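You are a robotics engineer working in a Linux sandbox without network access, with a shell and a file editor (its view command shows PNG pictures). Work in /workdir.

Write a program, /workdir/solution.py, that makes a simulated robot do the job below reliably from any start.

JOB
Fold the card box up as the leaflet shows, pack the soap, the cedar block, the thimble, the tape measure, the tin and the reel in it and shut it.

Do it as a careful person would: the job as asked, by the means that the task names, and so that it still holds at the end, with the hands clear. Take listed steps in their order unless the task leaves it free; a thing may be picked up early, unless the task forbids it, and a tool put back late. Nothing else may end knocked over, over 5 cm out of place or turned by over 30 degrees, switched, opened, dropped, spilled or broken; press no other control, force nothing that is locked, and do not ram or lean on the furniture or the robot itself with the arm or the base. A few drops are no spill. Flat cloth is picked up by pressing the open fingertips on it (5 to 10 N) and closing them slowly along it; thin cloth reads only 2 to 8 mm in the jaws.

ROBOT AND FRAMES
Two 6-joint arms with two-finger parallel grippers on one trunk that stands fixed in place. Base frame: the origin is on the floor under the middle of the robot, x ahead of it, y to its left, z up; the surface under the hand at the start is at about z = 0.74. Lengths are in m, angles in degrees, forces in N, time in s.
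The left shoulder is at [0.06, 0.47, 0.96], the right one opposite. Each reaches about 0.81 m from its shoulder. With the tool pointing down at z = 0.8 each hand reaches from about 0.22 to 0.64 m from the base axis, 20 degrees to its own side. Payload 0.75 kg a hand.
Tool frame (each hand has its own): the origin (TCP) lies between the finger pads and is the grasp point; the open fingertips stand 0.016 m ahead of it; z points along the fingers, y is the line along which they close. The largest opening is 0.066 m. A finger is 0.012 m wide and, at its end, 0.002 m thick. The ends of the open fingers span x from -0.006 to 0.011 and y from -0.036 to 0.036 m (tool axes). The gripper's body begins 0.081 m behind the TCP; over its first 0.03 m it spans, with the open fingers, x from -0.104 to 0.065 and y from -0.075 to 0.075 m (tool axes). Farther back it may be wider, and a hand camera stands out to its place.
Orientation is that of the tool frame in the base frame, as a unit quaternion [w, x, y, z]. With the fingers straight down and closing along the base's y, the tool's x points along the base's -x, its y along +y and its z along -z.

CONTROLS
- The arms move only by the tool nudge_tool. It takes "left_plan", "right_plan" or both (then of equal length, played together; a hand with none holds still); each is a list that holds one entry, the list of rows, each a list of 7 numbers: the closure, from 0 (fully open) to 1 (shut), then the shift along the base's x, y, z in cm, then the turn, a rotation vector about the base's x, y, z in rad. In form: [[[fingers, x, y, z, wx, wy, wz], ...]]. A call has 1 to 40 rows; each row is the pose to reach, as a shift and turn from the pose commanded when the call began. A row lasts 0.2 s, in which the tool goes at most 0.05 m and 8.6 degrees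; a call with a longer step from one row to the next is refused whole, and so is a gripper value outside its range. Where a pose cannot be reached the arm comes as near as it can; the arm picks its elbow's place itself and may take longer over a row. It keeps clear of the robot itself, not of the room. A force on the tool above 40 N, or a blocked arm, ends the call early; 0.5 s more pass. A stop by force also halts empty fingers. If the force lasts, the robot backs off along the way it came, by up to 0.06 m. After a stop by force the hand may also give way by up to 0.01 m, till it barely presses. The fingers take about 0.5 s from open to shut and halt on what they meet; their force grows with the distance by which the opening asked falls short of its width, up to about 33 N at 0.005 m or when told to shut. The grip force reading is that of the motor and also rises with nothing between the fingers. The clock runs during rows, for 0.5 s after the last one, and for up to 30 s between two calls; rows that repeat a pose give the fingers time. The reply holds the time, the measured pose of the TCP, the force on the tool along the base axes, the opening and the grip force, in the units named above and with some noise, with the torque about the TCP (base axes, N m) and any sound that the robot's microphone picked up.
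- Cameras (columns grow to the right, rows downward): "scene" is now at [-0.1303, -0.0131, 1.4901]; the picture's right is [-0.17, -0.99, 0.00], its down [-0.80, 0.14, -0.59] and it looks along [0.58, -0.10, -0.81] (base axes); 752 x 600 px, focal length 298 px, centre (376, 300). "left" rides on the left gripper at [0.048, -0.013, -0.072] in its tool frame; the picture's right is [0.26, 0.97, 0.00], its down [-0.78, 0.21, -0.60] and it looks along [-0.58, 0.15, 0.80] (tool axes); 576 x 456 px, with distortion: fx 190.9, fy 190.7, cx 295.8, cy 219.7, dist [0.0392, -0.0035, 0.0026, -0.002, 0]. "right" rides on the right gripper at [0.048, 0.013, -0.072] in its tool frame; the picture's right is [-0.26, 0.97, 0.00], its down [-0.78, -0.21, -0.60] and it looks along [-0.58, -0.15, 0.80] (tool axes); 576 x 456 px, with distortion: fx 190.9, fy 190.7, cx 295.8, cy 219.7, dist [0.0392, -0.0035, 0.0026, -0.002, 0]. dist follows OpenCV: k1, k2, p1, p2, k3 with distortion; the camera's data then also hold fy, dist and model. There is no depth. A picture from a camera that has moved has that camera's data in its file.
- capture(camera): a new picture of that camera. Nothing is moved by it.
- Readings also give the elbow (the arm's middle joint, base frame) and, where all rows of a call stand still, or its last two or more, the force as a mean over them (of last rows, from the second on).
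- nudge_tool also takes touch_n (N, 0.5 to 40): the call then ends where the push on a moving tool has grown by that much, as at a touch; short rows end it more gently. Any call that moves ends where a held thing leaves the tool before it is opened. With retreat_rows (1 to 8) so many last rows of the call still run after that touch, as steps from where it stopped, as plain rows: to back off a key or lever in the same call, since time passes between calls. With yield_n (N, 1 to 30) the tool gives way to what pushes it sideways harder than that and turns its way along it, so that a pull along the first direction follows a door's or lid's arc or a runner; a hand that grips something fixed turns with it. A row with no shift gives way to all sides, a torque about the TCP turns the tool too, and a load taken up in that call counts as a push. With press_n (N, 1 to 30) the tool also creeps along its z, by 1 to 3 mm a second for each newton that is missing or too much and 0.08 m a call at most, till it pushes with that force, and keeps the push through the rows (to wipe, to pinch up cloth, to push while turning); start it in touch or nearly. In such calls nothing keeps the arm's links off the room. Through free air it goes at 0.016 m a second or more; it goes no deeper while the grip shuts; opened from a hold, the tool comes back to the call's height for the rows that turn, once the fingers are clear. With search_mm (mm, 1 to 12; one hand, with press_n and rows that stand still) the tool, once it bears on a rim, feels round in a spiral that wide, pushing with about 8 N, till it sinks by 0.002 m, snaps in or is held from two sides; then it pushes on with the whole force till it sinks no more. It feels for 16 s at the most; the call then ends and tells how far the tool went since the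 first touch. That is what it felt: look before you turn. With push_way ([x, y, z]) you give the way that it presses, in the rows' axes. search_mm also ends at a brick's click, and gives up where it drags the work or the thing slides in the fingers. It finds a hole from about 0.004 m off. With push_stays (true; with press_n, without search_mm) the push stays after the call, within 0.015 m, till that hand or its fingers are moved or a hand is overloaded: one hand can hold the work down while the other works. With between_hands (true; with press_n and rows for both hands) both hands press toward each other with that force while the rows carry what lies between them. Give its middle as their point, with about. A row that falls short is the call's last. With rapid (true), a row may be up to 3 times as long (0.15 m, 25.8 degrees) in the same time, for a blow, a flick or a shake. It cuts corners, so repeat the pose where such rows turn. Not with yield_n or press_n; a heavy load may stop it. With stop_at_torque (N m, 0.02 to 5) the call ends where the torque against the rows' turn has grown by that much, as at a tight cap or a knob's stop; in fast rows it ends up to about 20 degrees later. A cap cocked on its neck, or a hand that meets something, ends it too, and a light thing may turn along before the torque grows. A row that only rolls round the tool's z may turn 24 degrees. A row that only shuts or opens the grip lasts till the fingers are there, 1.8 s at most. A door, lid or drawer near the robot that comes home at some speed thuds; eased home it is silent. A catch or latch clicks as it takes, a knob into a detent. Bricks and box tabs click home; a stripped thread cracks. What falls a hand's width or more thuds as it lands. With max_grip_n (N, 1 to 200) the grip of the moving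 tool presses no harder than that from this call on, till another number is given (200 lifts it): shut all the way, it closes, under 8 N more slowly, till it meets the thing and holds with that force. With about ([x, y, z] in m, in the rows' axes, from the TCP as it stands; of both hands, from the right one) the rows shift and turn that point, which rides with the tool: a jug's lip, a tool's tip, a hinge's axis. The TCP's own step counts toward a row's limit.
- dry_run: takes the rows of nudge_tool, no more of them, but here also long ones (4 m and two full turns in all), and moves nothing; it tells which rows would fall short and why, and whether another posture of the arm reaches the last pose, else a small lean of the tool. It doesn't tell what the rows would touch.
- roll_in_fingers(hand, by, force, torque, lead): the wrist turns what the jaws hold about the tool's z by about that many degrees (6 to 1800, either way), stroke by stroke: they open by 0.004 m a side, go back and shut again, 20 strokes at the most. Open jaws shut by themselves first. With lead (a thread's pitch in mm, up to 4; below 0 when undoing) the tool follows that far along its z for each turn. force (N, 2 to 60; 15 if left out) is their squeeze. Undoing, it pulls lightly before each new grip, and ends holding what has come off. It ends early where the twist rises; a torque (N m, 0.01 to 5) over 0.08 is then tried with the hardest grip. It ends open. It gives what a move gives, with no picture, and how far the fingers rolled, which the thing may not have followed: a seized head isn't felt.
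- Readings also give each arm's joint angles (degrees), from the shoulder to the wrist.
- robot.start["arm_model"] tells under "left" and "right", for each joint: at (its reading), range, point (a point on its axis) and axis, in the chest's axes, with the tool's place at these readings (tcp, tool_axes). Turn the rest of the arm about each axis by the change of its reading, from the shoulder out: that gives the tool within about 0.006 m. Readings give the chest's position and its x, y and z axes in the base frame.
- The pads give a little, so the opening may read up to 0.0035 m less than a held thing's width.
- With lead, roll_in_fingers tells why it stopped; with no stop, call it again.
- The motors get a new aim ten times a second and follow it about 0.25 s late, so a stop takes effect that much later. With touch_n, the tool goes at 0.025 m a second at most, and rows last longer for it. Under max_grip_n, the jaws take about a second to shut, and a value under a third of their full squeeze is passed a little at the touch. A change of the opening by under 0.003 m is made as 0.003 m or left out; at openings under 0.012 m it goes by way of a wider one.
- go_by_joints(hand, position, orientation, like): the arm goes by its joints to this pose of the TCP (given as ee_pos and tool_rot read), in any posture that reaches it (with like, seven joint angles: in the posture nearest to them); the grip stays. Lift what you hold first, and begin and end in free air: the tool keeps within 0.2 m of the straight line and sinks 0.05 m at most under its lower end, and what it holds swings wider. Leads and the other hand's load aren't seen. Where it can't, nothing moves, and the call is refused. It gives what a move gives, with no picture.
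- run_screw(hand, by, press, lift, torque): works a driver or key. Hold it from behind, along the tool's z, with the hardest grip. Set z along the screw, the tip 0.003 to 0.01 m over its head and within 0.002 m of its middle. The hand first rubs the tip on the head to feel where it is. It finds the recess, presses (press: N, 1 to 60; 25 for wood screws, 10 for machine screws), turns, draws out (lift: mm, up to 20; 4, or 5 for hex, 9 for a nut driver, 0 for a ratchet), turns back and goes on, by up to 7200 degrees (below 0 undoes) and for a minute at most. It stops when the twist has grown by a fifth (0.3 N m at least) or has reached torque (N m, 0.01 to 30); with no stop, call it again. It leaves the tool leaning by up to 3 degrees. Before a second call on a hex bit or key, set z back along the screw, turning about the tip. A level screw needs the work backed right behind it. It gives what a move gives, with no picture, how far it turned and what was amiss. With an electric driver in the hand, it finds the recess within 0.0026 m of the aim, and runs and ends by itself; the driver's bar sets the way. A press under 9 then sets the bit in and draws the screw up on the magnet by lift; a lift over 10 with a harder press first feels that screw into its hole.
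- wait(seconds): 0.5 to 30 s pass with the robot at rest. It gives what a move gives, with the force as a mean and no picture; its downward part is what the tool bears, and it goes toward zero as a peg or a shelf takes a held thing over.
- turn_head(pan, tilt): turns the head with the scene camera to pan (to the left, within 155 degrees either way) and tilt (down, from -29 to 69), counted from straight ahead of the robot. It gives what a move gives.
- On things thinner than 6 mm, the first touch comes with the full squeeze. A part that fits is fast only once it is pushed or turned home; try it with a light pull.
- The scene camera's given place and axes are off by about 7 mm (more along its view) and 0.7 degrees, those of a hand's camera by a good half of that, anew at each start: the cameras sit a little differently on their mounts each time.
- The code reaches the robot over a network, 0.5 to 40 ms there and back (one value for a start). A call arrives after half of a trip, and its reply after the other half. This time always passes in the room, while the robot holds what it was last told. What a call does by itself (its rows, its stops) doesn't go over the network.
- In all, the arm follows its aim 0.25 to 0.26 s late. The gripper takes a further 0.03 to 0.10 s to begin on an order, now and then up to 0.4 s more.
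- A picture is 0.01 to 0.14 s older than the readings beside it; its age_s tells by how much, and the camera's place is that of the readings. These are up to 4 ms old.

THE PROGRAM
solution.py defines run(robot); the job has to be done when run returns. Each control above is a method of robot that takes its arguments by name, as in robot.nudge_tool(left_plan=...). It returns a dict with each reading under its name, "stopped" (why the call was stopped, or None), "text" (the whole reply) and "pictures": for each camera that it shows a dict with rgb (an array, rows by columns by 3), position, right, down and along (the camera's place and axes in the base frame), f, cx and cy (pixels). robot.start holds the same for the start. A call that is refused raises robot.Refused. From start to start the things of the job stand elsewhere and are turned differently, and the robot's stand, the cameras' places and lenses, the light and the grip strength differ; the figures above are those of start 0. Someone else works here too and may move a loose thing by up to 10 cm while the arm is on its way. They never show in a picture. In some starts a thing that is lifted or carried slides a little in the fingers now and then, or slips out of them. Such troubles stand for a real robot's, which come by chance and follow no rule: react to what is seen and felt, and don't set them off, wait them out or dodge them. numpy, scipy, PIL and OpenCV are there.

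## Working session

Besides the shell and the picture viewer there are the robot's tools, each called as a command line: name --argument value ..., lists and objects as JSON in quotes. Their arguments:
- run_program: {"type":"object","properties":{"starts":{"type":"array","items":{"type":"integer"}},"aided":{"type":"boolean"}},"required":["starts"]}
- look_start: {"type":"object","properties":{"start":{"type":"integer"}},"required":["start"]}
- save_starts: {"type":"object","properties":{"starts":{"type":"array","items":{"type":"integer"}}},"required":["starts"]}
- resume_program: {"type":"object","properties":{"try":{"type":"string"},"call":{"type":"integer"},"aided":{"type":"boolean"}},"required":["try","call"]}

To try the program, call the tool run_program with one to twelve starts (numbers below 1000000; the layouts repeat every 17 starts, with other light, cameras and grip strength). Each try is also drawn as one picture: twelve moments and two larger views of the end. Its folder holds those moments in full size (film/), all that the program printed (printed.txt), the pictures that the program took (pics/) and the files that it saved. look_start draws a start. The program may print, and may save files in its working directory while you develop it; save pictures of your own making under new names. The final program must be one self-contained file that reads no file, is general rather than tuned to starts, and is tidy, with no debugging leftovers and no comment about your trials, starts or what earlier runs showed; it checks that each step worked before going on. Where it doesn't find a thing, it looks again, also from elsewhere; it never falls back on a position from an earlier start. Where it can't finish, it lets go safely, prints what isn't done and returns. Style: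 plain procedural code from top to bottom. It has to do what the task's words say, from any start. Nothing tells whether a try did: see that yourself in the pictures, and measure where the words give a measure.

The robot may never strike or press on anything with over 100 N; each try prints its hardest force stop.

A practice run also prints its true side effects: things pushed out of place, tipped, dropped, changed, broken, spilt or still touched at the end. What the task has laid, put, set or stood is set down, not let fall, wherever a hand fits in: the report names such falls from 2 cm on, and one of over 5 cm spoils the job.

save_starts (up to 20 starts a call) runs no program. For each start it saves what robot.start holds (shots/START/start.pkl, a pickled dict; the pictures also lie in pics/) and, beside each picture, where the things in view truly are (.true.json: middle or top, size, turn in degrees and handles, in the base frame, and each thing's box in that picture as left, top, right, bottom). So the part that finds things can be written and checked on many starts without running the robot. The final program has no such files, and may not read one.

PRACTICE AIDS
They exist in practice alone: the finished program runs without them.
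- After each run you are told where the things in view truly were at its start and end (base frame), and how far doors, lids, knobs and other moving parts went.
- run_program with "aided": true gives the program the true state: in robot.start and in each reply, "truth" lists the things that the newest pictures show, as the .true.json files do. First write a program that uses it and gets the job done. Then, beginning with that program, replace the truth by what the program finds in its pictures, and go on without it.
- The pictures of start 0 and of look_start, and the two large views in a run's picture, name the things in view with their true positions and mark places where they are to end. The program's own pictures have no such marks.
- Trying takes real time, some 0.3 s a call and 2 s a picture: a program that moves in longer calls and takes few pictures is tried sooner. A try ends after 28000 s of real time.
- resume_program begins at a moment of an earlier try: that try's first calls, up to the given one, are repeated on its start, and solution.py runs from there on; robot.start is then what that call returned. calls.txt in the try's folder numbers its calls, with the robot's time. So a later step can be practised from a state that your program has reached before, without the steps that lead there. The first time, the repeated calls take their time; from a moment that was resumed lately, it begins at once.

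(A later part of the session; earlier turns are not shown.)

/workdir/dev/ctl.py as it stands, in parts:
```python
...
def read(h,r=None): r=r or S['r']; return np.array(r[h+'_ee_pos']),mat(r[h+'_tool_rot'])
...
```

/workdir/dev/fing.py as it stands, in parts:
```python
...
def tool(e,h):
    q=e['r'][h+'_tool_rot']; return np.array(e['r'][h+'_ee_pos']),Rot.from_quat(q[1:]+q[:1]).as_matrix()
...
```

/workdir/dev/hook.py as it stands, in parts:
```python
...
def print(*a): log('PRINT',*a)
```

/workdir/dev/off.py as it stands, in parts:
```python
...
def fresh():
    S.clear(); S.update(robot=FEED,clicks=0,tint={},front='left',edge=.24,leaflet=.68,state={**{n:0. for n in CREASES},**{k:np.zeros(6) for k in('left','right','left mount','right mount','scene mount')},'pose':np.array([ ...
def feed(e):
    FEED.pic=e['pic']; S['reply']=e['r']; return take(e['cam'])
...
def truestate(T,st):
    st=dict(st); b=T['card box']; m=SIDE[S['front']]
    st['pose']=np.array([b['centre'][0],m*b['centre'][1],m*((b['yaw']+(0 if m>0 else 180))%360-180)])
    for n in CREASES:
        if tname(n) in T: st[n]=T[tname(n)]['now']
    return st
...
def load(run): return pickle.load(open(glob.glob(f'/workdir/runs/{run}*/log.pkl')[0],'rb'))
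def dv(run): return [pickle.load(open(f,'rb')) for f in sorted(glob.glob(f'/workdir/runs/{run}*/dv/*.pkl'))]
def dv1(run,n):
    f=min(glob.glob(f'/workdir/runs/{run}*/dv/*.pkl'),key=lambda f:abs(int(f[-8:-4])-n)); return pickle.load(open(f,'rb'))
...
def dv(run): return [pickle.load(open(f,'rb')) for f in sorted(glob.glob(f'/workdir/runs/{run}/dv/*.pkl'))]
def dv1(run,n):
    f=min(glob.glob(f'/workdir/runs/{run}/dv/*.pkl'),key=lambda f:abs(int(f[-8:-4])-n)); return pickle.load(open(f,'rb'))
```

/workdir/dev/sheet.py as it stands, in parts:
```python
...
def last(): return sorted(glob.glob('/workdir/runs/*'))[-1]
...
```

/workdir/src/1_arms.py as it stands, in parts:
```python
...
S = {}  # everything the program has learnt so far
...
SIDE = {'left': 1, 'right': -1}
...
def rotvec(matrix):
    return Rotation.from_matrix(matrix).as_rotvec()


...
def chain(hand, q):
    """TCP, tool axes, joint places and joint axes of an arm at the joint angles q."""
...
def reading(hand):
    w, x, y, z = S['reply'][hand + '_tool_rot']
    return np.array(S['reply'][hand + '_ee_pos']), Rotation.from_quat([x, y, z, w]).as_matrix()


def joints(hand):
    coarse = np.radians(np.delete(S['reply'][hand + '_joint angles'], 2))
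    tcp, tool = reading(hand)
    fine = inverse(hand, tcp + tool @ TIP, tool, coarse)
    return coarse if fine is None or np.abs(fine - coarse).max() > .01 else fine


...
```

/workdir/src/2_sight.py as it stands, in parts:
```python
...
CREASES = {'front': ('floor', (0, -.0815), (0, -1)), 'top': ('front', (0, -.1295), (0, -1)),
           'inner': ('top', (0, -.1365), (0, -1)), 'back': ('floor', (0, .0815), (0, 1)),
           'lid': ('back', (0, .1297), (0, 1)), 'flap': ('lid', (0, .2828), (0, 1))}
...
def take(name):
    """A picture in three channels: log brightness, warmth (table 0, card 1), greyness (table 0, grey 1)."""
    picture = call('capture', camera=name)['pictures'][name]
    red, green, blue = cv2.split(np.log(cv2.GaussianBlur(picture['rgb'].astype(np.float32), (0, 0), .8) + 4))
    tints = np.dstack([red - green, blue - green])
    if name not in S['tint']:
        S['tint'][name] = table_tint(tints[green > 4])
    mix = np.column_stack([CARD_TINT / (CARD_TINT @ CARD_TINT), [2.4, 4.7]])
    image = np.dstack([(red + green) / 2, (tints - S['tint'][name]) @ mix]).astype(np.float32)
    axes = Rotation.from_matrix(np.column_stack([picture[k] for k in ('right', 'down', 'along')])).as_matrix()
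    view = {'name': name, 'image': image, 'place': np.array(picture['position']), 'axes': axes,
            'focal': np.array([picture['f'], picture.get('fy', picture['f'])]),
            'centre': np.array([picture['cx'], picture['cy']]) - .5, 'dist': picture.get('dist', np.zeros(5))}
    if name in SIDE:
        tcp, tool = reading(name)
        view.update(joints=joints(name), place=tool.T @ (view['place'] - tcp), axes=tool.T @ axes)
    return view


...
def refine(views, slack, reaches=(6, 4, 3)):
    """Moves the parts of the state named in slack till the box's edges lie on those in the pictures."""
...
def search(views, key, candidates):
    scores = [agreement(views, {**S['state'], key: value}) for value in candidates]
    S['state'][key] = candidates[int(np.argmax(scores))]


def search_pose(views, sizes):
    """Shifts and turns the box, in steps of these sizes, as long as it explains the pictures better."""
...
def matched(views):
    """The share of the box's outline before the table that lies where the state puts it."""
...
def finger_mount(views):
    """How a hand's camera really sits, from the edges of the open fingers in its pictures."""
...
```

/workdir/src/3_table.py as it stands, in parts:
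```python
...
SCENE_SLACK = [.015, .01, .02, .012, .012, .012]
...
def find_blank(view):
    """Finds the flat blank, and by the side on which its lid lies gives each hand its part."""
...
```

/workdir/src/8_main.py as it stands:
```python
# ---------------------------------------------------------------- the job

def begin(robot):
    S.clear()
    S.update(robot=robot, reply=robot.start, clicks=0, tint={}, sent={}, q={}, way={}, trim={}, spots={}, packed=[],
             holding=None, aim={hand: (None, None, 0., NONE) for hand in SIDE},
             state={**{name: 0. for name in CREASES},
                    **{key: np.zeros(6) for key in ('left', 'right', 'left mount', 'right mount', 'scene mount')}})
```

```bash
cd /workdir; awk '/^def roll\(/,/^def [a-z]+\(.*\):$/{print}' runs/043_start7/solution.py | head -5; sed -n '/^def roll(/,$p' runs/043_start7/solution.py | grep -v '^STATE' | cut -c1-260 | head -60; echo ------; sed -n '/^def run(/,$p' runs/047_start7/solution.py | grep -v '^STATE' | cut -c1-260; echo; cut -c1-200 runs/043_start7/log.txt | tail -50; cut -c1-200 runs/047_start7/log.txt
```

```text
def roll():
def roll():
    F,B=S['F'],S['B']
    def pose(front,top,inner,r,e,w,push,pull=0,back=0):
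        R,p=panel('inner',{'front':front,'top':top,'inner':inner}); p=R@[0,-.1365-r,-back]+p; c,s=cs(e); f=R[:,2]*push-R[:,1]*pull
        if w is None: w=max(.004,(p[1]+.083)/s); f[1]=4
        return grip(p,Y*c-UP*s,-Y*s-UP*c,w,X,f)
    f0,t0=S['A']['front'],S['A']['top']+S['A']['inner']
    P=[pose(f0,t0,0,.018,35,.04,0,0,.016)]+[pose(f,t0,0,.018,35,.04,3) for f in np.linspace(f0,90,5)]
    Q=[pose(90,t,0,.018,np.interp(t,[20,85],[38,60]),.045,10) for t in np.linspace(t0,92,10)]
    D=[pose(90,92,i,np.interp(i,[0,88],[.018,.036]),np.interp(i,[0,80],[60,90]),None,10,5) for i in np.linspace(5,88,18)]
    arrive(F,(P[0][0]-V(0,.04,0),)+P[0][1:],.06)
    for seg in [P,Q[:5],Q[5:]]+[D[i:i+3] for i in range(0,18,3)]:
        both(F,seg,step=.006,max_grip_n=25); status(F); look('roll',(F,B))
    go(F,g=1,hold=5); status(F); look('squeezed')
    for f in(10,20):
        go(F,f=-f*UP,hold=3); status(F); look('down',(F,B))
    go(F,g=.6,f=NONE,hold=2); leave(F); look('done'); unclamp(B); look()
def run(robot):
    begin(robot); S['dq']=DQ7; S['n']=199
    try:
        for h in SIDE: jump(h,*here(h))
        look('start'); S['A']['near side']=72; mark('ears'); front(); mark('front'); roll(); mark('rolled')
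    except Exception as e:
        import traceback; log('ERR',traceback.format_exc()[-400:])
    end()
------
def run(robot):
    begin(robot); S['dq']=DQ7; S['n']=276
    try:
        look('start'); F,B=S['F'],S['B']; sync(F,1,-5*UP); sync(B,1,-5*UP); status(F); status(B); S['press']=5; ang('',F)
        p=S['aim'][F][0].copy()
        for z in(.026,.02,.014):
            p[2]=TABLE+z; go(F,p,f=-18*UP,hold=3,max_grip_n=12); status(F); ang('down',F)
        go(F,f=-8*UP,hold=3,max_grip_n=200); status(F); ang('hard',F); mark('hard')
        go(F,f=-25*UP,hold=3,max_grip_n=12); status(F); ang('down',F)
        go(F,g=.8,f=NONE,hold=6); status(F); ang('open',F)
        go(F,g=0,hold=4); leave(F); look('done')
    except Exception as e:
        import traceback; log('ERR',traceback.format_exc()[-400:])
    end()

204 start | nBE 87; fS 73; fFE 85; fBE 85 | 0.4173 0.0343 -179.7 0.742 0
MARK ears 204
208  | nS 72?; nFE 89; nBE 87; fS 73; fFE 85; fBE 85 | 0.4173 0.0342 -179.7 0.742 0
   chose 25
213 clamp r tip [102.6  13.9  21.1] err [-0.5 -1.1 -0.8] F [ 0.9  1.1 -0.5] w 0.0019
216 clamped | nS 72; nFE 89; nBE 87; fS 73; fFE 85; fBE 85? | 0.4168 0.0347 -179.7 0.742 0
[[[0.415, 0.21, 0.764]]] 3
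222  l tip [   0.3 -143.4   23. ] err [ 0.3  0.4 -1.2] F [ 2.  -0.8  1.3] w 0.0599
226 lowered | front 6; top 2; inner 2; nS 92; nFE 89; nBE 87; fS 73?; fFE 85; fBE 85? | 0.4139 0.0328 -179.6 0.741 0
227  l tip [   0.2 -129.7    9.1] err [ 0.2  1.3 -1. ] F [ 1.4 -3.7 -0.1] w 0.0204
228 under | front 13; top 8; inner 6; nS 92; nFE 89; nBE 87; fS 73?; fFE 85; fBE 85? | 0.4140 0.0326 -179.7 0.741 0
229  l tip [   4.1 -133.     8.7] err [4.1 7.  1.7] F [-1.8  4.2  2. ] w 0.0037
230 gripped | front 10; top 17; inner 11; nS 92; nFE 89; nBE 87; fS 73?; fFE 85; fBE 85? | 0.4139 0.0359 -178.8 0.741 0
231  l tip [   2.7 -120.8   36.5] err [2.7 7.4 1.6] F [-0.7  1.9 -5.4] w 0.0022
232 up | front 39; top 10; inner 3; nS 92; nFE 89; nBE 87; fS 73?; fFE 85; fBE 85? | 0.4140 0.0380 -178.2 0.745 2
233  l tip [   2.4 -100.3   54.3] err [2.4 7.1 1. ] F [ 1.2 -3.6 -3.6] w 0.0022
234 up | front 66; top 4; back 2; nS 92; nFE 89; nBE 87; fS 73?; fFE 85; fBE 85? | 0.4143 0.0388 -178.3 0.748 3
235  l tip [  0.7 -77.3  58.3] err [ 0.7  2.1 -1.1] F [ 1.7 -7.2 -1.3] w 0.0022
236 up | front 90; back 2; nS 92; nFE 90; nBE 87; fS 73?; fFE 90; fBE 85? | 0.4157 0.0373 -179.2 0.748 3
243 front up | front 51; top 5; nS 91; nFE 89; nBE 87; fS 73?; fFE 85; fBE 85? | 0.4152 0.0379 -178.9 0.741 0
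MARK front 243
246  l tip [  1.4 -87.7  59.2] err [1.4 3.9 1.1] F [ 0.7 -3.9  1.9] w 0.04
248 roll | front 90; top 9; inner 4; nS 91; nFE 90; nBE 87; fS 73?; fFE 92; fBE 85? | 0.4153 0.0378 -178.9 0.741 0
249  l tip [  5.2 -72.7  56.4] err [5.1 8.7 3.6] F [ 0.2 -3.1  3.4] w 0.0451
251 roll | front 91; top 33; inner 12; nS 91; nFE 105; nBE 87; fS 73?; fFE 100; fBE 85? | 0.4160 0.0361 179.9 0.741 0
252  l tip [  7.3 -74.8  38.4] err [ 4.9  3.  -0.5] F [0.1 0.5 7.6] w 0.0459
254 roll | front 83; top 87; inner 12; nS 91; nFE 90; nBE 87; fS 73?; fFE 106; fBE 85? | 0.4160 0.0361 179.9 0.741 0
255  l tip [  6.7 -70.2  39.1] err [4.5 0.2 1.1] F [  7.  -11.3  16.5] w 0.0329
257 roll | front 82; top 93; inner 12; nS 91; nFE 89; nBE 87; fS 92; fFE 105; fBE 85? | 0.4167 0.0351 179.8 0.741 0
258  l tip [  5.1 -68.3  40.5] err [2.  2.6 7.6] F [  9.4 -13.   21. ] w 0.0326
260 roll | front 83; top 93; inner 12; nS 91; nFE 89; nBE 87; fS 92; fFE 105; fBE 85? | 0.4181 0.0326 179.1 0.741 0
261  l tip [  6.4 -69.6  41.6] err [ 1.1  4.4 14.1] F [ 10.8 -14.9  26. ] w 0.0318
263 roll | front 83; top 92; inner 13; nS 91; nFE 89; nBE 87; fS 92; fFE 106; fBE 85? | 0.4187 0.0319 178.7 0.741 0
264  l tip [  5.8 -68.7  42.8] err [-0.7  7.9 20.7] F [ 10.1 -14.8  27. ] w 0.0311
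266 roll | front 84; top 90; inner 17; nS 92; nFE 89; nBE 87; fS 92; fFE 105; fBE 85? | 0.4198 0.0303 178.4 0.741 0
267  l tip [  7.3 -69.9  43.3] err [-1.  11.3 26. ] F [ 13.5 -16.9  31.4] w 0.0311
269 roll | front 84; top 85; inner 23; nS 92; nFE 89; nBE 87; fS 92; fFE 105; fBE 85? | 0.4199 0.0303 178.5 0.741 0
270  l tip [  7.3 -69.9  43.4] err [-1.2 15.5 30.1] F [ 8.5 -9.5 33.1] w 0.0307
272 roll | front 85; top 80; inner 31; nS 92; nFE 90; nBE 87; fS 92; fFE 104; fBE 85? | 0.4200 0.0302 178.3 0.741 0
273  l tip [  6.6 -76.1  31.9] err [-2.2  9.4 18.7] F [ 3.  -5.8 22.3] w 0.0111
276 squeezed | front 90; top 72; inner 100; nS 92; nFE 90; nBE 87; fS 88; fFE 90; fBE 85 | 0.4203 0.0300 178.2 0.741 0
277  l tip [  6.9 -76.2  31.8] err [-2.3  9.5 18.6] F [ 5.  -2.5 29.5] w 0.0111
279 down | front 90; top 72; inner 100; nS 92; nFE 90?; nBE 87; fS 88; fFE 90?; fBE 85 | 0.4202 0.0301 178.2 0.741 0
280  l tip [  6.7 -76.3  31.8] err [-2.4  9.2 18.6] F [ 4.  -2.  35.6] w 0.0107
282 down | front 90; top 72; inner 100; nS 92; nFE 90?; nBE 87; fS 88; fFE 90?; fBE 85 | 0.4202 0.0302 178.2 0.741 0
287 done | front 52; top 52; inner 57; nS 91; nFE 89; nBE 87; fS 80; fFE 85; fBE 85 | 0.4184 0.0370 -178.8 0.741 0
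293  | front 52; top 52; inner 57; nS 81; nFE 89; nBE 87; fS 80; fFE 85; fBE 85? | 0.4188 0.0370 -178.9 0.742 0
MARK rolled 293
279 start | front 90; top 72; inner 100; nS 92; nFE 90; nBE 87; fS 88; fFE 90; fBE 85 | 0.4203 0.0300 178.2 0.741 0
281  l tip [  6.9 -76.   32. ] err [ 0.1 -0.  -0. ] F [ 1.5 -0.9  8.4] w 0.0111
281  r tip [94.9 13.7 22. ] err [ 0.1 -0.   0. ] F [ 0.9 -0.2  3.4] w 0.0022
     [89.7, 71.9, 100.0] 0.741
283  l tip [  6.7 -75.8  28.4] err [-0.2  0.1  2.4] F [-0.1 -0.1 19. ] w 0.0118
    down [89.1, 72.9, 99.1] 0.741
285  l tip [  6.5 -75.5  23.2] err [-0.3  0.4  3.2] F [ 0.3  0.4 19.5] w 0.0126
    down [89.1, 72.9, 99.1] 0.741
287  l tip [  6.5 -74.9  16.6] err [-0.3  1.   2.6] F [ 0.1  0.6 19.4] w 0.0133
    down [89.1, 72.8, 99.4] 0.741
289  l tip [  6.6 -76.7  16. ] err [-0.3 -0.8  2. ] F [ 0.5 -0.4 13.7] w 0.0085
    hard [89.9, 71.0, 109.1] 0.741
MARK hard 290
   ! 291 heard: click, click
291  l tip [  8.  -77.2   7.3] err [ 1.2 -1.3 -6.7] F [-4.5  5.4 15.1] w 0.0092
    down [89.6, 80.4, 100.0] 0.741
293  l tip [ 14.4 -79.6   3.2] err [  7.5  -3.7 -10.8] F [ 1.3 -0.1 -1.1] w 0.0126
    open [89.5, 80.1, 99.0] 0.741
299 done | front 90; top 80; inner 99; nS 92; nFE 90?; nBE 87; fS 89; fFE 90?; fBE 85 | 0.4202 0.0324 -179.8 0.741 0
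```

View /workdir/start0/pics/000_scene.png

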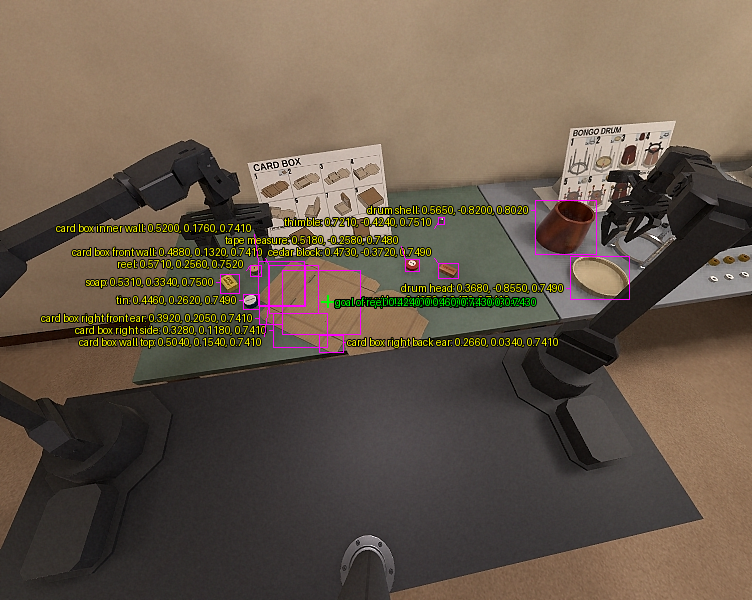

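```bash
cd /workdir; cat > /tmp/t7.py <<'EOF'
exec(open('/workdir/dev/off.py').read())
e=dv1('069_start13',20); print(e['cam'],{k:v for k,v in e['pic'].items() if k!='rgb'}); print(e['r'])
p=pickle.load(open(glob.glob('/workdir/shots/*/start.pkl')[0],'rb')); print(p['left_ee_pos'],p['left_tool_rot'],{k:v for k,v in p['pictures']['left'].items() if k!='rgb'})
for f in sorted(glob.glob('/workdir/shots/*/start.pkl'))[:6]:
    p=pickle.load(open(f,'rb')); S['reply']=p
    for h in SIDE:
        t,R=reading(h); c=p['pictures'][h]; print(h[0],1000*R.T@(c['position']-t),np.degrees(rotvec(R.T@np.column_stack([c[k] for k in('right','down','along')]))),end=' ')
    print()
EOF
python3 /tmp/t7.py
```

```text
right {'position': array([ 0.302, -0.184,  0.982]), 'right': array([0.239, 0.843, 0.482]), 'down': array([ 0.652, -0.507,  0.564]), 'along': array([ 0.72 ,  0.179, -0.671]), 'f': 190.9, 'cx': 295.8, 'cy': 219.7, 'fy': 190.7, 'dist': array([ 0.039, -0.004,  0.003, -0.002,  0.   ]), 'model': 'radial', 'age_s': 0.124}
{'stopped': None, 'clock': 20.5, 'left_ee_pos': [0.3353, 0.4994, 1.0765], 'left_tool_rot': [0.003, 0.002, 1.0, 0.002], 'left_force': [2.1, -1.0, 0.9], 'left_wrist_torque': [0.03, -0.02, 0.02], 'left_grip_width': 0.0659, 'left_finger_force': 0.0, 'left_joint angles': [-6.0, -15.8, 0.0, 103.6, -0.2, 91.8, -6.2], 'left_elbow': [0.036, 0.467, 1.265], 'right_ee_pos': [0.3632, -0.1669, 0.9214], 'right_tool_rot': [0.093, 0.016, 0.968, 0.233], 'right_force': [0.1, -0.4, -0.2], 'right_wrist_torque': [-0.01, 0.05, 0.07], 'right_grip_width': 0.0659, 'right_finger_force': 0.2, 'right_joint angles': [38.8, 5.1, 0.0, 116.6, 23.9, 34.7, 23.7], 'right_elbow': [0.1271, -0.416, 1.2537], 'chest position': [0.0, 0.0, 0.9599], 'chest axes': [[1.0, 0.0, 0.0], [0.0, 1.0, 0.0], [0.0, 0.0,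 1.0]], 'head pan, tilt': [0.1, 50.1]}
[0.3197, 0.152, 1.0225] [-0.007, 0.001, 1.0, 0.008] {'position': array([0.271, 0.138, 1.095]), 'right': array([-0.254,  0.967,  0.019]), 'down': array([0.784, 0.194, 0.59 ]), 'along': array([ 0.567,  0.165, -0.807]), 'f': 190.9, 'cx': 295.8, 'cy': 219.7, 'fy': 190.7, 'dist': array([ 0.039, -0.004,  0.003, -0.002,  0.   ]), 'model': 'radial', 'age_s': 0.05}
l [ 49.246 -14.131 -72.749] [-31.045 -23.996  72.35 ] r [ 47.577  12.859 -72.02 ] [-25.557 -33.481 100.675] 
l [ 48.994 -12.286 -72.347] [-31.073 -23.914  72.285] r [ 48.513  12.813 -72.384] [-25.625 -33.392 100.786] 
l [ 47.442 -12.272 -72.573] [-31.111 -24.014  72.316] r [ 48.349  13.421 -72.106] [-25.653 -33.393 100.781] 
l [ 49.18  -13.534 -72.351] [-31.18  -24.092  72.439] r [ 48.16   12.434 -72.039] [-25.771 -33.34  100.858] 
l [ 47.314 -13.065 -72.741] [-31.291 -23.95   72.458] r [ 48.026  13.001 -71.834] [-25.809 -33.286 100.936] 
l [ 48.781 -13.878 -72.434] [-31.185 -24.085  72.421] r [ 47.881  12.724 -72.253] [-25.663 -33.347 100.8  ] 
```

```bash
cd /workdir; cat > /tmp/t7.py <<'EOF'
exec(open('/workdir/dev/off.py').read())
e=dv1('069_start13',20); print([e['pic'][k].tolist() for k in('position','right','down','along')])
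for st in (13,0):
  for e in dv(f'069_start{st}'):
    h=e['cam']
    if h=='left':
        S['reply']=e['r']; t,R=reading(h); c=e['pic']; print(e['n'],h[0],np.round(1000*R.T@(c['position']-t),1),np.round(np.degrees(rotvec(R.T@np.column_stack([c[k] for k in('right','down','along')]))),2),c['age_s'])
EOF
python3 /tmp/t7.py; sed -n 1,30p runs/069_start13/calls.txt | cut -c1-150
```

```text
[[0.3025, -0.1843, 0.9817], [0.2388, 0.8433, 0.4816], [0.6518, -0.5068, 0.5642], [0.7199, 0.1791, -0.6706]]
8 l [ 48.6 -13.7 -71.6] [-31.04 -24.06  72.38] 0.113
10 l [ 47.3 -13.1 -71.7] [-31.22 -24.07  72.43] 0.123
12 l [ 47.4 -12.3 -71.8] [-31.24 -23.97  72.38] 0.111
14 l [ 47.5 -13.5 -71.5] [-31.3  -23.99  72.37] 0.104
16 l [ 48.9 -13.9 -72.2] [-31.17 -23.99  72.31] 0.122
8 l [ 49.1 -14.  -71.9] [-31.12 -23.99  72.33] 0.039
10 l [ 47.1 -13.4 -71.8] [-31.18 -24.01  72.43] 0.023
12 l [ 47.2 -12.4 -71.8] [-31.29 -23.89  72.4 ] 0.046
14 l [ 47.6 -13.5 -71.4] [-31.28 -24.    72.35] 0.043
16 l [ 49.4 -14.  -72.4] [-31.15 -24.05  72.26] 0.033
35 l [ 47.  -12.3 -72.5] [-31.24 -23.98  72.41] 0.028
1 0.8 s go_by_joints
2 1.5 s go_by_joints
3 2.7 s turn_head
4 4.2 s go_by_joints
5 5.9 s go_by_joints
6 6.0 s capture
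7 8.0 s go_by_joints
8 8.0 s capture
9 9.9 s go_by_joints
10 9.9 s capture
11 11.6 s go_by_joints
12 11.6 s capture
13 12.9 s go_by_joints
14 12.9 s capture
15 16.5 s go_by_joints
16 16.5 s capture
17 18.7 s go_by_joints
18 20.5 s go_by_joints
19 20.6 s capture
20 22.4 s go_by_joints
21 22.5 s capture
22 24.1 s go_by_joints
23 24.2 s capture
24 25.5 s go_by_joints
25 25.5 s capture
26 29.1 s go_by_joints
27 29.1 s capture
28 31.3 s go_by_joints
29 32.5 s capture
```

```bash
cd /workdir; cat > /tmp/t7.py <<'EOF'
exec(open('/workdir/dev/off.py').read())
E=[e for st in (13,0,1,6,9) for e in dv(f'069_start{st}')]+[e for r in('032','043','049','050','059','063') for e in load(r)]
for h in SIDE:
    rows=[]
    for e in E:
        if e['cam']==h:
            S['reply']=e['r']; t,R=reading(h); c=e['pic']; A=Rotation.from_matrix(np.column_stack([c[k] for k in('right','down','along')])).as_matrix()
            rows.append((t,R,c['position'],A,joints(h),np.radians(np.delete(e['r'][h+'_joint angles'],2))))
    # model: cam = t + R m + b   (m in tool frame, b in base frame)
    M=np.vstack([np.hstack([r[1],np.eye(3)]) for r in rows]); y=np.concatenate([r[2]-r[0] for r in rows])
    x=np.linalg.lstsq(M,y,rcond=None)[0]; res=(y-M@x).reshape(-1,3); print(h,len(rows),1000*x,1000*res.std(0),1000*np.median(np.abs(res),0))
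    print('joint diff',np.degrees(np.mean([r[4]-r[5] for r in rows],0)),np.degrees(np.std([r[4]-r[5] for r in rows],0)))
    for r,d in list(zip(rows,res))[:12]: print(np.round(1000*d,1),r[0],np.round(1000*(chain(h,r[5])[0]-r[0]),1))
EOF
python3 /tmp/t7.py
```

```text
left 149 [ 48.741 -12.802 -72.1    -0.057   0.812  -0.002] [0.53  0.672 0.346] [0.295 0.348 0.263]
joint diff [-0.007 -0.012  0.018  0.032 -0.022  0.016] [0.037 0.041 0.063 0.101 0.074 0.099]
[ 0.3 -1.9  0. ] [0.363 0.168 0.921] [-0.2 -0.1 -0.2]
[-0.2 -2.3  0.3] [0.401 0.078 0.89 ] [0.3 0.1 0.1]
[-0.6 -2.   0.6] [0.417 0.106 0.89 ] [-0.4 -0.1 -0.2]
[-0.7 -2.1  0.5] [0.4   0.148 0.861] [0.2 0.3 0. ]
[-0.1 -1.9  0.4] [0.325 0.03  0.886] [ 0.1 -0.2 -0.2]
[-0.2 -2.   0.3] [0.363 0.167 0.921] [ 0.5 -0.2  0.5]
[-0.6 -2.4  0.5] [0.401 0.077 0.89 ] [-0.2 -0.1 -0.1]
[-0.8 -2.   0.6] [0.417 0.105 0.889] [ 0.4  0.3 -0. ]
[-0.6 -2.1  0.4] [0.4   0.148 0.86 ] [-0.4 -0.1 -0.4]
[-0.7 -2.   0.4] [0.326 0.031 0.886] [-0.3  0.1 -0.5]
[-1.3 -2.   0.3] [0.529 0.329 0.832] [-0.5 -0.1 -0.4]
[-0.3  0.   0.5] [0.363 0.167 0.921] [ 0.4  0.2 -0.1]
right 137 [ 48.315  12.755 -72.399  -0.222   0.056  -0.298] [0.239 0.184 0.17 ] [0.151 0.105 0.095]
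joint diff [ 0.001 -0.012  0.013  0.018 -0.016  0.033] [0.037 0.05  0.068 0.118 0.084 0.113]
[ 0.7  0.  -0.1] [ 0.363 -0.167  0.921] [ 0.2 -0.  -0.3]
[0.5 0.1 0.2] [ 0.401 -0.077  0.889] [-0.1  0.4 -0. ]
[ 0.7 -0.3 -0. ] [ 0.418 -0.106  0.891] [ 0.3  0.2 -0.2]
[ 0.5 -0.2 -0.3] [ 0.401 -0.149  0.86 ] [0.1 0.3 0.1]
[ 0.5 -0.1  0.1] [ 0.326 -0.03   0.886] [-0.3  0.4 -0.3]
[ 0.8 -0.1  0. ] [ 0.363 -0.167  0.922] [ 0.   0.1 -0.1]
[ 0.4 -0.6  0.2] [ 0.401 -0.078  0.889] [ 0.  -0.   0.5]
[ 0.7 -0.1  0.1] [ 0.417 -0.106  0.889] [-0.2 -0.  -0.1]
[ 0.5 -0.1  0.1] [ 0.4   -0.148  0.859] [-0.2  0.2  0.1]
[ 0.6 -0.1 -0.2] [ 0.325 -0.031  0.885] [-0.4  0.1 -0.5]
[ 0.2 -0.2  0.2] [ 0.363 -0.167  0.921] [ 0.  -0.4 -0.2]
[-0.  -0.4  0.1] [ 0.4   -0.077  0.889] [ 0.1 -0.  -0.2]
```

```bash
cd /workdir; python3 - <<'EOF'
import re
p='src/2_sight.py'; s=open(p).read()
s=s.replace("""        view.update(joints=joints(name), place=tool.T @ (view['place'] - tcp), axes=tool.T @ axes)
""","""        place = S['mounts'].setdefault(name, tool.T @ (view['place'] - tcp))
        view.update(joints=joints(name), place=place, axes=tool.T @ axes)
""")
open(p,'w').write(s)
p='src/8_main.py'; s=open(p).read(); s=s.replace("tint={}, sent","tint={}, mounts={}, sent"); open(p,'w').write(s)
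p='dev/off.py'; s=open(p).read(); s=s.replace("tint={},front","tint={},mounts={},front"); open(p,'w').write(s)
EOF
cat > /tmp/t6.py <<'EOF'
exec(open('/workdir/dev/off.py').read()); np.set_printoptions(precision=2); ims=[]
import sys
for run in sys.argv[1:]:
    L=dv(run); N=1+2*5
    fresh(); views=[feed(e) for e in L[:N]]; T={t['name']:t for e in L[:N] for t in e['truth']}
    find_blank(views[0])
    for h in SIDE: S['state'][h+' mount']=finger_mount([v for v in views if v['name']==h])
    arm=np.radians([1,.5,.5,3,3,3])
    refine(views,{'pose':[.02,.02,3],'left':arm,'right':arm,'scene mount':SCENE_SLACK},(35, 25, 15, 10, 6, 4, 3))
    base=dict(S['state']); print(run,(base['pose']-truestate(T,base)['pose'])*[1000,1000,1],np.degrees(base['left']),np.degrees(base['right']),base['left mount']*1000,base['right mount']*1000)
    for v,e in zip(views[1:],L[1:]):
        S['state']=dict(base); k=v['name']; refine([v],{'pose':[.01,.01,3]},(4,3,3))
        print('  ',k[0],(S['state']['pose']-base['pose'])*[1000,1000,1],'%.2f'%matched([v]),end='' if v is not views[5] else '\n')
    print()
EOF
python3 /tmp/t6.py 069_start{0,1,6,9,13}
```

```text
069_start0 [-5.63 -2.84 -0.44] [-0.45 -0.08 -0.02  2.37  1.08  4.84] [-0.15  0.1   0.09 -0.47  1.95 -3.13] [-6.89  0.78  2.15 -1.09 -3.28 -3.03] [ 0.71  3.23 -2.13  0.25 -0.45 -2.81]
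   l [ 0.59  0.73 -0.08] 1.00   l [-0.07  0.54  0.03] 1.00   l [-0.82 -2.19  0.08] 0.97   l [0.68 1.44 0.14] 1.00   l [-1.25 -1.7  -0.02] 0.99
   r [ 0.72 -0.15  0.02] 0.91   r [-0.74  0.42 -0.01] 1.00   r [ 0.1   0.33 -0.21] 0.99   r [-0.08 -0.22 -0.06] 1.00   r [-0.01 -0.28  0.09] 1.00
069_start1 [-4.42  1.01 -0.68] [ 0.14  0.03 -0.16  0.37  0.53  3.61] [-0.96 -0.28  0.21  3.53  1.17 -0.65] [ 4.32 -6.84  1.44 -2.23 -2.2   1.33] [-5.52 -2.5   4.49 -7.72  0.35  8.  ]
   l [-1.09 -0.87  0.02] 0.89   l [ 0.38 -2.14 -0.07] 1.00   l [0.19 0.36 0.26] 0.98   l [ 0.57 -0.21  0.08] 1.00   l [ 0.08  0.01 -0.17] 0.97
   r [ 0.19 -1.34 -0.1 ] 0.99   r [0.56 0.41 0.02] 1.00   r [-0.75  1.9   0.19] 1.00   r [ 0.59 -0.09 -0.07] 1.00   r [-0.18  0.63 -0.03] 0.97
069_start6 [-5.99  2.21  0.2 ] [-0.38 -0.05  0.21  1.88  1.29  0.24] [ 0.94 -0.09  0.38 -2.81  1.24  1.61] [-1.76  1.7   0.75 -4.29 -1.97 -0.09] [11.33 -1.93 -4.82 -3.56  1.01  3.14]
   l [-0.92  0.01 -0.05] 0.99   l [ 0.59 -0.12  0.24] 0.99   l [ 0.47  0.61 -0.08] 1.00   l [ 0.41  0.71 -0.23] 1.00   l [-0.    0.3   0.04] 0.98
   r [-0.6   1.08  0.05] 0.93   r [ 0.48 -0.42 -0.21] 0.98   r [ 0.93 -0.37 -0.12] 1.00   r [-0.38 -1.12  0.16] 1.00   r [ 0.02 -0.67  0.2 ] 0.99
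069_start9 [ 1.92 -5.3  -0.32] [ 0.31 -0.14 -0.11  1.75 -2.39  3.67] [-0.29  0.22 -0.03 -0.91  0.55 -5.36] [ 0.01  1.94  7.1   0.18 -1.07 -3.66] [ 4.71  1.18 -0.33  1.41  3.36  1.29]
   l [ 0.42 -0.18  0.07] 0.99   l [-0.94  0.65 -0.04] 1.00   l [-0.08 -2.16  0.11] 1.00   l [ 0.4   0.79 -0.18] 0.99   l [-0.29 -0.4   0.09] 1.00
   r [ 0.51 -1.11 -0.29] 0.99   r [ 0.44  2.5  -0.06] 0.99   r [-0.43 -0.65  0.1 ] 1.00   r [-0.5   1.34 -0.07] 0.96   r [ 0.16 -0.01  0.19] 0.98
069_start13 [ 7.42 -4.86 -0.03] [-0.66 -0.11 -0.34  3.68 -2.4   0.42] [ 0.52  0.06  0.3  -2.09 -2.75  0.13] [-0.6   0.66 -0.78  0.34 -6.07 -7.57] [-2.59  0.08  6.83 -3.76  1.46  4.55]
   l [0.63 1.6  0.14] 0.96   l [ 0.27 -0.78 -0.3 ] 1.00   l [ 0.2  -0.51  0.1 ] 1.00   l [-0.74 -2.08  0.19] 1.00   l [-0.15 -0.16  0.02] 0.97
   r [ 0.6   0.11 -0.18] 0.98   r [ 0.17 -0.17  0.38] 1.00   r [-0.04  1.85  0.04] 1.00   r [-0.14 -0.11 -0.47] 1.00   r [ 0.64 -0.38  0.25] 0.99
```

```bash
cd /workdir; cat >> src/2_sight.py <<'EOF'
def look(cameras, unsure=()):
    """Brings the box's pose and the unsure creases up to date; tells whether its outline then fits."""
    views = [take(name) for name in cameras]
    slack = {'pose': [.005, .005, 2], **{name: 5 for name in unsure}}
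    for sizes in ((), (.012, .006), (.04, .02, .01, .005)):
        search_pose(views, sizes)
        for name in unsure:
            search(views, name, np.arange(0, 130, 4.))
        refine(views, slack, (8, 5, 3))
        if matched(views) > .75:
            return True
    return False


EOF
python3 - <<'EOF'
p='/workdir/src/2_sight.py'; s=open(p).read()
i=s.index('def look(cameras'); 
s=s[:i].rstrip('\n')+'\n\n\n'+s[i:]
open(p,'w').write(s)
EOF
cat > /tmp/t8.py <<'EOF'
exec(open('/workdir/dev/off.py').read())
for r in ('026','027','028','029','030','031','032','033','035','036','040','043','047','048','049','050','052','054','059','063','064'):
    try: L=load(r)
    except Exception as e: continue
    print(r,len(L),' '.join('%s%d'%(e['cam'][0],e['n']) for e in L)[:60], sorted({e['tag'] for e in L})[:12])
EOF
python3 /tmp/t8.py | cut -c1-220
```

```text
026 54 s3 l4 r5 s19 l20 r21 l38 l40 l42 l44 l46 l49 l55 l57 l59 l61 ['', 'start']
027 100 s3 l4 r5 s21 l22 r23 l38 s41 l42 r43 l51 s54 l55 r56 l64 s67 ['', 'done', 'far', 'far side', 'front', 'near', 'near side', 'peak', 'roll', 'slid', 'squeezed', 'start']
028 23 s3 l4 r5 s21 l22 r23 l38 l40 l42 l44 l47 l58 s61 l62 r63 s76 ['', 'cracked', 'far side', 'peak', 'slid', 'start']
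029 10 s3 l4 r5 s18 l19 r20 l32 l35 l41 l44 ['', 'cracked', 'slid', 'start']
030 37 s3 l4 r5 s19 l20 r21 l35 l37 l39 l41 l43 l46 l53 l55 l57 l59 ['', 'cracked', 'dragged', 'near side', 'peak', 'slid', 'start']
031 18 s3 l4 r5 s22 l23 r24 l37 l39 l41 l43 l47 l55 s58 l59 r60 s62 ['', 'dragged', 'near side', 'peak', 'pinched', 'slid', 'start']
032 66 s3 l4 r5 s21 l22 r23 l40 l42 l44 l46 l50 l57 s60 l61 r62 s64 ['', 'cracked', 'dragged', 'far', 'far side', 'near', 'near side', 'peak', 'pinched', 'slid', 'start']
033 17 s3 l4 r5 s11 l12 r13 r20 s23 l24 r25 r31 s34 l35 r36 s47 l48 ['', 'far', 'near', 'peak', 'start']
035 51 s3 l4 r5 s13 l14 r15 l20 s23 l24 r25 l34 s37 l38 r39 l47 l49 ['', 'done', 'far', 'front up', 'gripped', 'near', 'peak', 'pinched', 'roll', 'squeezed', 'start', 'under']
036 73 s3 l4 r5 s13 l14 r15 r21 s24 l25 r26 r35 s38 l39 r40 s49 l50 ['', 'clamped', 'done', 'far', 'front up', 'gripped', 'near', 'peak', 'pinched', 'roll', 'squeezed', 'start']
040 53 s3 l4 r5 s7 l8 r9 s16 l17 r18 l28 l30 l32 l34 l38 l44 l46 l4 ['', 'clamped', 'done', 'down', 'front up', 'gripped', 'pinched', 'roll', 'squeezed', 'start', 'under', 'up']
043 52 s202 l203 r204 s206 l207 r208 s214 l215 r216 s220 l221 l223  ['', 'clamped', 'done', 'down', 'front up', 'gripped', 'lowered', 'roll', 'squeezed', 'start', 'under', 'up']
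047 13 s277 l278 r279 l282 l284 l286 l288 l290 l292 l294 s297 l298  ['', 'done', 'down', 'hard', 'open', 'start']
048 6 s300 l301 r302 s308 l309 r310 ['', 'start']
049 20 s300 l301 r302 s310 l311 r312 s320 l321 r322 s326 r327 r331  ['', 'carried', 'half', 'lid up', 'start', 'tipped', 'upright']
050 34 s321 l322 r323 s328 r329 r333 r335 l336 s339 l340 r341 s347  ['', 'carried', 'far wing', 'gripped', 'half', 'lid up', 'near wing', 'tipped', 'upright', 'wing']
052 44 r430 s431 r433 s434 r436 s437 r439 s440 r442 s443 r445 s446  ['', 'back up', 'end', 'flap', 'flap folded', 'press', 'raised', 'shut']
054 35 s456 l457 r458 s467 l468 r469 r473 l474 r476 l477 s478 r480  ['', 'back up', 'braced', 'press', 'shut']
059 91 s476 l477 r478 r489 r491 s492 r494 s495 r497 s498 r500 s501  ['', 'back up', 'braced', 'far wing', 'flap', 'flap bent', 'flap folded', 'gripped', 'near wing', 'raised', 'shut', 'wing']
063 37 s610 l611 r612 s617 l618 r619 r623 l624 r626 l627 s628 r631  ['', 'back up', 'braced', 'end', 'free', 'in', 'landed', 'press', 'shut', 'steered']
064 19 s661 l662 r663 r665 l666 r668 l669 r672 l673 r688 l689 r691  ['', 'free', 'hard', 'held', 'light', 'up']
```

```bash
cd /workdir; cat > /tmp/t9.py <<'EOF'
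exec(open('/workdir/dev/off.py').read()); np.set_printoptions(precision=1)
import os
def groups(r):
    L=load(r); T={}; G=[]
    for e in L:
        if G and e['n']==G[-1][0][-1]['n']+1 and e['tag']==G[-1][0][-1]['tag']: G[-1][0].append(e)
        else: G.append([[e],None])
        T.update({t['name']:t for t in e['truth']}); G[-1][1]=dict(T)
    return G
fresh()
if not os.path.exists('/tmp/cal7.pkl'):
    G=groups('032'); views=[feed(e) for e in G[0][0]]; S['state']=truestate(G[0][1],S['state'])
    S['state']['left']=np.radians([0.49,0.27,-0.09,-0.63,-0.77,0.17]); S['state']['right']=np.radians([-0.91,-0.32,0.41,2.54,-0.38,1.16])
    for v in views[1:]: S['state'][v['name']+' mount']=finger_mount([v])
    refine(views[:1],{'scene mount':SCENE_SLACK},(12,8,5,3)); pickle.dump((S['state'],S['tint'],S['mounts']),open('/tmp/cal7.pkl','wb'))
base,S['tint'],S['mounts']=pickle.load(open('/tmp/cal7.pkl','rb'))
rng=np.random.default_rng(0); _take=take
def test(r,pick):
    G=groups(r); last=None
    for g,T in G:
        tr=truestate(T,base)
        if last is not None and pick(g):
            uns=[n for n in CREASES if abs(tr[n]-last[n])>12]
            S['state']={**tr,**{n:last[n] for n in uns},'pose':tr['pose']+rng.normal(size=3)*[.004,.004,1]}
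            V={e['cam']:feed(e) for e in g}; globals()['take']=lambda n:V[n]; t=time.process_time()
            ok=look(list(V),uns); globals()['take']=_take
            print(r,g[0]['n'],g[0]['tag'],''.join(c[0] for c in V),ok,'%.2f'%matched(list(V.values())),(S['state']['pose']-tr['pose'])*[1000,1000,1],' '.join('%s %.0f(%.0f)'%(n,S['state'][n],tr[n]) for n in uns),'%.1fs'%(time.process_time()-t))
        if pick(g) or last is None: last=tr
for r in sys.argv[1:]: test(r,lambda g:len(g)==3)
EOF
python3 /tmp/t9.py 032 036 043 047 049 050 052 059 063 2>&1 | cut -c1-170
```

```text
032 21 slid slr True 0.96 [ 0.7 -0.5 -0.4]  0.1s
032 60 near side slr True 0.85 [-0.5 -2.9 -0.8] near side 82(80) 0.3s
032 64 dragged slr True 0.82 [ 0.8  0.4 -0.7]  0.1s
032 114 far side slr True 0.95 [ 0.2 -0.4  0.2] far side 79(79) 0.3s
032 123  slr True 0.96 [ 0.1 -1.2  0.2]  0.1s
032 134 near slr True 0.91 [ 0.4 -1.1 -0.7]  0.1s
032 148 far slr True 0.96 [ 1.5 -0.  -0.4]  0.1s
032 159  slr True 0.95 [ 0.9  0.3 -0.2]  0.1s
032 171 near slr True 0.83 [ 1.  -0.3 -0.2]  0.1s
032 184 far slr True 0.95 [ 0.2  0.9 -0.2]  0.1s
036 13  slr True 0.98 [-0.2 -0.9  0.1]  0.1s
036 24 near slr True 0.98 [ 1.6 -1.   0. ] near back ear 89(87) 0.3s
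036 38 far slr True 0.97 [ 0.8  1.4 -0. ] far back ear 86(85) 0.3s
036 49  slr True 0.93 [ 0.4 -1.1  0. ]  0.1s
036 62 near slr True 0.85 [0.8 0.4 0.1] near front ear 18(89) 0.4s
036 74 far slr True 0.95 [-0.7 -0.   0.2] far front ear 87(86) 0.4s
036 78  slr True 0.93 [ 1.  -0.2  0.2]  0.1s
036 88 clamped slr True 0.87 [ 0.6 -1.  -0.5] near side 92(92) 0.4s
036 148 front up slr True 0.83 [-0.7 -1.1 -0.5] front 55(51) top 7(13) 0.6s
036 182 squeezed slr True 0.82 [ 1.3 -1.  -0.9] front 92(91) top 8(92) near front ear 88(112) far side 96(91) far front ear 40(116) 1.4s
036 188 done slr True 0.88 [ 1.3 -3.4 -0.8] front 46(52) top 102(56) near front ear 45(89) far front ear 43(86) 1.2s
043 206  slr True 0.78 [ 0.1 -0.3  0.1] near front ear 126(89) 0.3s
043 214 clamped slr True 0.83 [1.  1.4 0.1] near side 61(72) 0.3s
043 241 front up slr True 0.89 [ 0.5 -1.3  0.1] front 52(51) near side 97(91) 0.6s
043 274 squeezed slr True 0.85 [ 1.7 -0.5 -0.4] front 92(90) top 4(72) inner 1(100) far side 93(88) 1.1s
043 285 done slr True 0.86 [ 1.  -2.2 -0. ] front 49(52) top 61(52) inner 49(57) 0.9s
043 291  slr True 0.93 [ 0.9 -0.3 -0.3]  0.1s
047 297 done slr True 0.84 [ 0.1  0.  -0.4]  0.1s
049 310  slr True 0.85 [-1.2 -1.   0.1]  0.1s
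049 320 carried slr True 0.82 [ 1.1 -1.6  0.1]  0.1s
049 337 lid up slr True 0.84 [0.4 1.7 0.3] back 42(42) 0.4s
049 342  slr True 0.82 [-0.  -1.3  0.3]  0.1s
050 339 lid up slr True 0.82 [ 1.  -1.1  0.1] back 46(44) lid 12(14) 0.7s
050 347  slr True 0.85 [0.5 0.9 0.6]  0.1s
050 372 near wing slr True 0.82 [-0.4 -1.6  0.1] flap -12(-13) near wing 87(86) 0.7s
050 398 far wing slr True 0.89 [ 0.1 -0.3 -0.3] far front ear 95(90) far wing 88(87) 0.7s
052 450 flap folded slr True 0.81 [-0.4 -1.4  0.1] back 22(24) lid 17(34) flap 94(92) near front ear 12(90) far side 92(89) far back ear 86(85) 3.7s
052 456  slr False 0.69 [ 0.  -0.3 -0.2]  0.6s
052 503 shut slr False 0.23 [ 10.7 -20.    4.3] lid 85(15) 1.8s
052 509 end slr True 0.84 [-0.2  0.2 -0.4]  0.1s
059 508 far wing slr False 0.47 [-0.  -1.1 -0.2] lid 13(13) 1.5s
059 515  slr False 0.50 [ 1.  -0.9 -0.6]  0.6s
059 542 near wing slr False 0.73 [ 0.6 -1.7  0.2] near wing 97(99) 1.5s
059 551  slr False 0.66 [ 0.3 -1.6 -0.4]  0.5s
059 576 flap bent slr True 0.78 [ 0.4 -1.1  0.1] back 26(26) flap 65(61) far side 90(89) 0.8s
059 604 flap folded slr True 0.78 [1.3 2.  0.9] lid 14(32) flap 93(93) near front ear 121(90) far back ear 125(85) 1.1s
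059 610  slr False 0.70 [ 0.5  0.5 -0.3]  0.5s
059 619 braced slr False 0.67 [ 0.8 -0.3 -0.2]  0.6s
059 632 shut rls False 0.24 [10.8 -1.9  0.2]  0.7s
059 636 shut rls False 0.30 [ 5.8 -1.6 -0.1]  0.7s
059 640 shut rls False 0.22 [37.  -6.1  0.3]  0.9s
059 644 shut rls True 0.81 [ 0.9 -0.2 -0.4] back 91(90) 0.3s
059 648 shut rls True 0.82 [ 1.   0.  -0.4]  0.1s
059 652 shut rls True 0.84 [ 0.7  1.4 -0.2]  0.3s
059 656 shut rls False 0.63 [7.  7.8 0.2]  0.8s
063 617 braced slr False 0.65 [-1.  -0.1 -1. ] far back ear 86(85) 1.3s
063 626 shut rls False 0.64 [-4.4  0.3 -0.1] back 94(90) lid 64(58) far wing 21(97) 2.8s
063 663 shut slr True 0.76 [ 0.3  0.7 -0.7]  0.1s
063 668 end slr False 0.74 [ 0.4  0.8 -0.7]  0.5s
```

```bash
cd /workdir; grep -h -E "^pinch|pinched|sunk" runs/0{28,30,31,32}_start7/log.txt | cut -c1-200; grep -h -A12 -m1 "swept" runs/032_start7/log.txt | cut -c1-170; sed -n '/^def pinch(/,/^def sweep/p' runs/032_start7/solution.py | cut -c1-250
```

```text
pinch 11 18.3 0.0622 [0.0611, 0.0603, 10.5, 0.0599, 18.5, 0.0411, 5.0, 0.0178, 5.0]
47 pinched | nS 4 | 0.4463 0.0507 -177.3 0.741 0
pinch 0 14 22.2 0.0591 [0.0573, 0.057, 10.3, 0.0562, 17.1, 0.0318, 4.8, 0.0, 2.2]
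50 pinched | nS 4 | 0.4457 0.0517 -176.8 0.741 0
pinch 0 14 22.2 0.0643 [0.0636, 0.0629, 11.4, 0.0229, 1.3, 0.0, 1.3, 0.0, 1.3]
85 pinched | nS 80 | 0.3902 0.0543 -179.0 0.741 0
pinch 0 11 18.3 0.0635 [0.0644, 0.0636, 12.9, 0.0629, 21.4, 0.0514, 14.7, 0.0, 8.4]
104 pinched | nS 80; fS 8 | 0.3869 0.0547 -177.9 0.741 0
55 swept l tip [ 50.  -39.6  33.4] err [-2.7  0.4  2.2] F [ 3.5 -1.   3.9] w 0.0303
57 peak | nS 136; nFE -2; nBE -2 | 0.4470 0.0517 -177.3 0.741 0
62 near side | nS 80 | 0.4469 0.0517 -177.4 0.741 0
66 dragged | nS 80 | 0.3897 0.0547 -178.4 0.741 0
pinch 0 14 22.2 0.0643 [0.0636, 0.0629, 11.4, 0.0229, 1.3, 0.0, 1.3, 0.0, 1.3]
81  l tip [-90.5 -61.3   1.4] err [ 18.8   0.7 -15.6] F [ 2.4  1.4 11.5] w 0.0
85 pinched | nS 80 | 0.3902 0.0543 -179.0 0.741 0
pinch 0 11 18.3 0.0635 [0.0644, 0.0636, 12.9, 0.0629, 21.4, 0.0514, 14.7, 0.0, 8.4]
100  l tip [-95.  -64.9   2. ] err [ 15.4  -2.9 -15.1] F [ 0.4 -0.5  0.1] w 0.0
104 pinched | nS 80; fS 8 | 0.3869 0.0547 -177.9 0.741 0
   chose 35
109 swept l tip [-52.1 -41.7  33.8] err [ 0.6 -1.7  0.6] F [-3.9 -1.1  2.2] w 0.0303
111 peak | nS 80; fS 133 | 0.3842 0.0556 -176.6 0.741 0
def pinch(h,edge,out,cam,squeeze,press,top=26):
    def pose(roll,w,d,z,f,g):
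        c,s=cs(roll); p,R,_,f=grip(edge-out*d+UP*(z+.005*cs(tilt)[1]),(out*s-UP*c)*cs(tilt)[0]-cam*cs(tilt)[1],out*c+UP*s,w,cam,f); return p,R,g,f
    for tilt in(0,3,6,9,12):
        p=pose(-5,.066,.062,.006,-3*UP,0)
        if reaches(h,[p,pose(top,.06,.06,.003,NONE,0)]): break
    else: raise ValueError('no reach for pinch')
    arrive(h,p,gap=.008); move({h:[p,pose(-5,.066,.065,.006,-2*UP,0)]},step=.002)
    d=(W(*edge)-here(h)[0])@V(*out)+.033
    move({h:[pose(-2,.066,d,.003,-press*UP,0)]},step=.002,turn=2)
    go(h,g=1,max_grip_n=squeeze,hold=4); w=S['r'][h+'_grip_width']; move({h:[pose(0,w,d,.003,-press*UP,1)]},hold=1); ws=[w]
    for a in(0,1,2,3):
        move({h:[pose(r,w,d,.003,-press*UP,1) for r in np.linspace(a,a+1,4)[1:]*top/4]}); ws.append(S['r'][h+'_grip_width']); snap(h)
        ws.append(S['T']['card box '+tname('near side' if out[0]>0 else 'far side')]['now'])
    log('pinch',tilt,squeeze,press,round(d,4),ws); status(h); call('wait',seconds=4)
    go(h,g=closure(S['r'][h+'_grip_width']+.006),hold=1); leave(h,.05); look('pinched',(h,))
def sweep(h,crease,out,length,start,peak,lean,cam,moment=.2,dwell=14):
```

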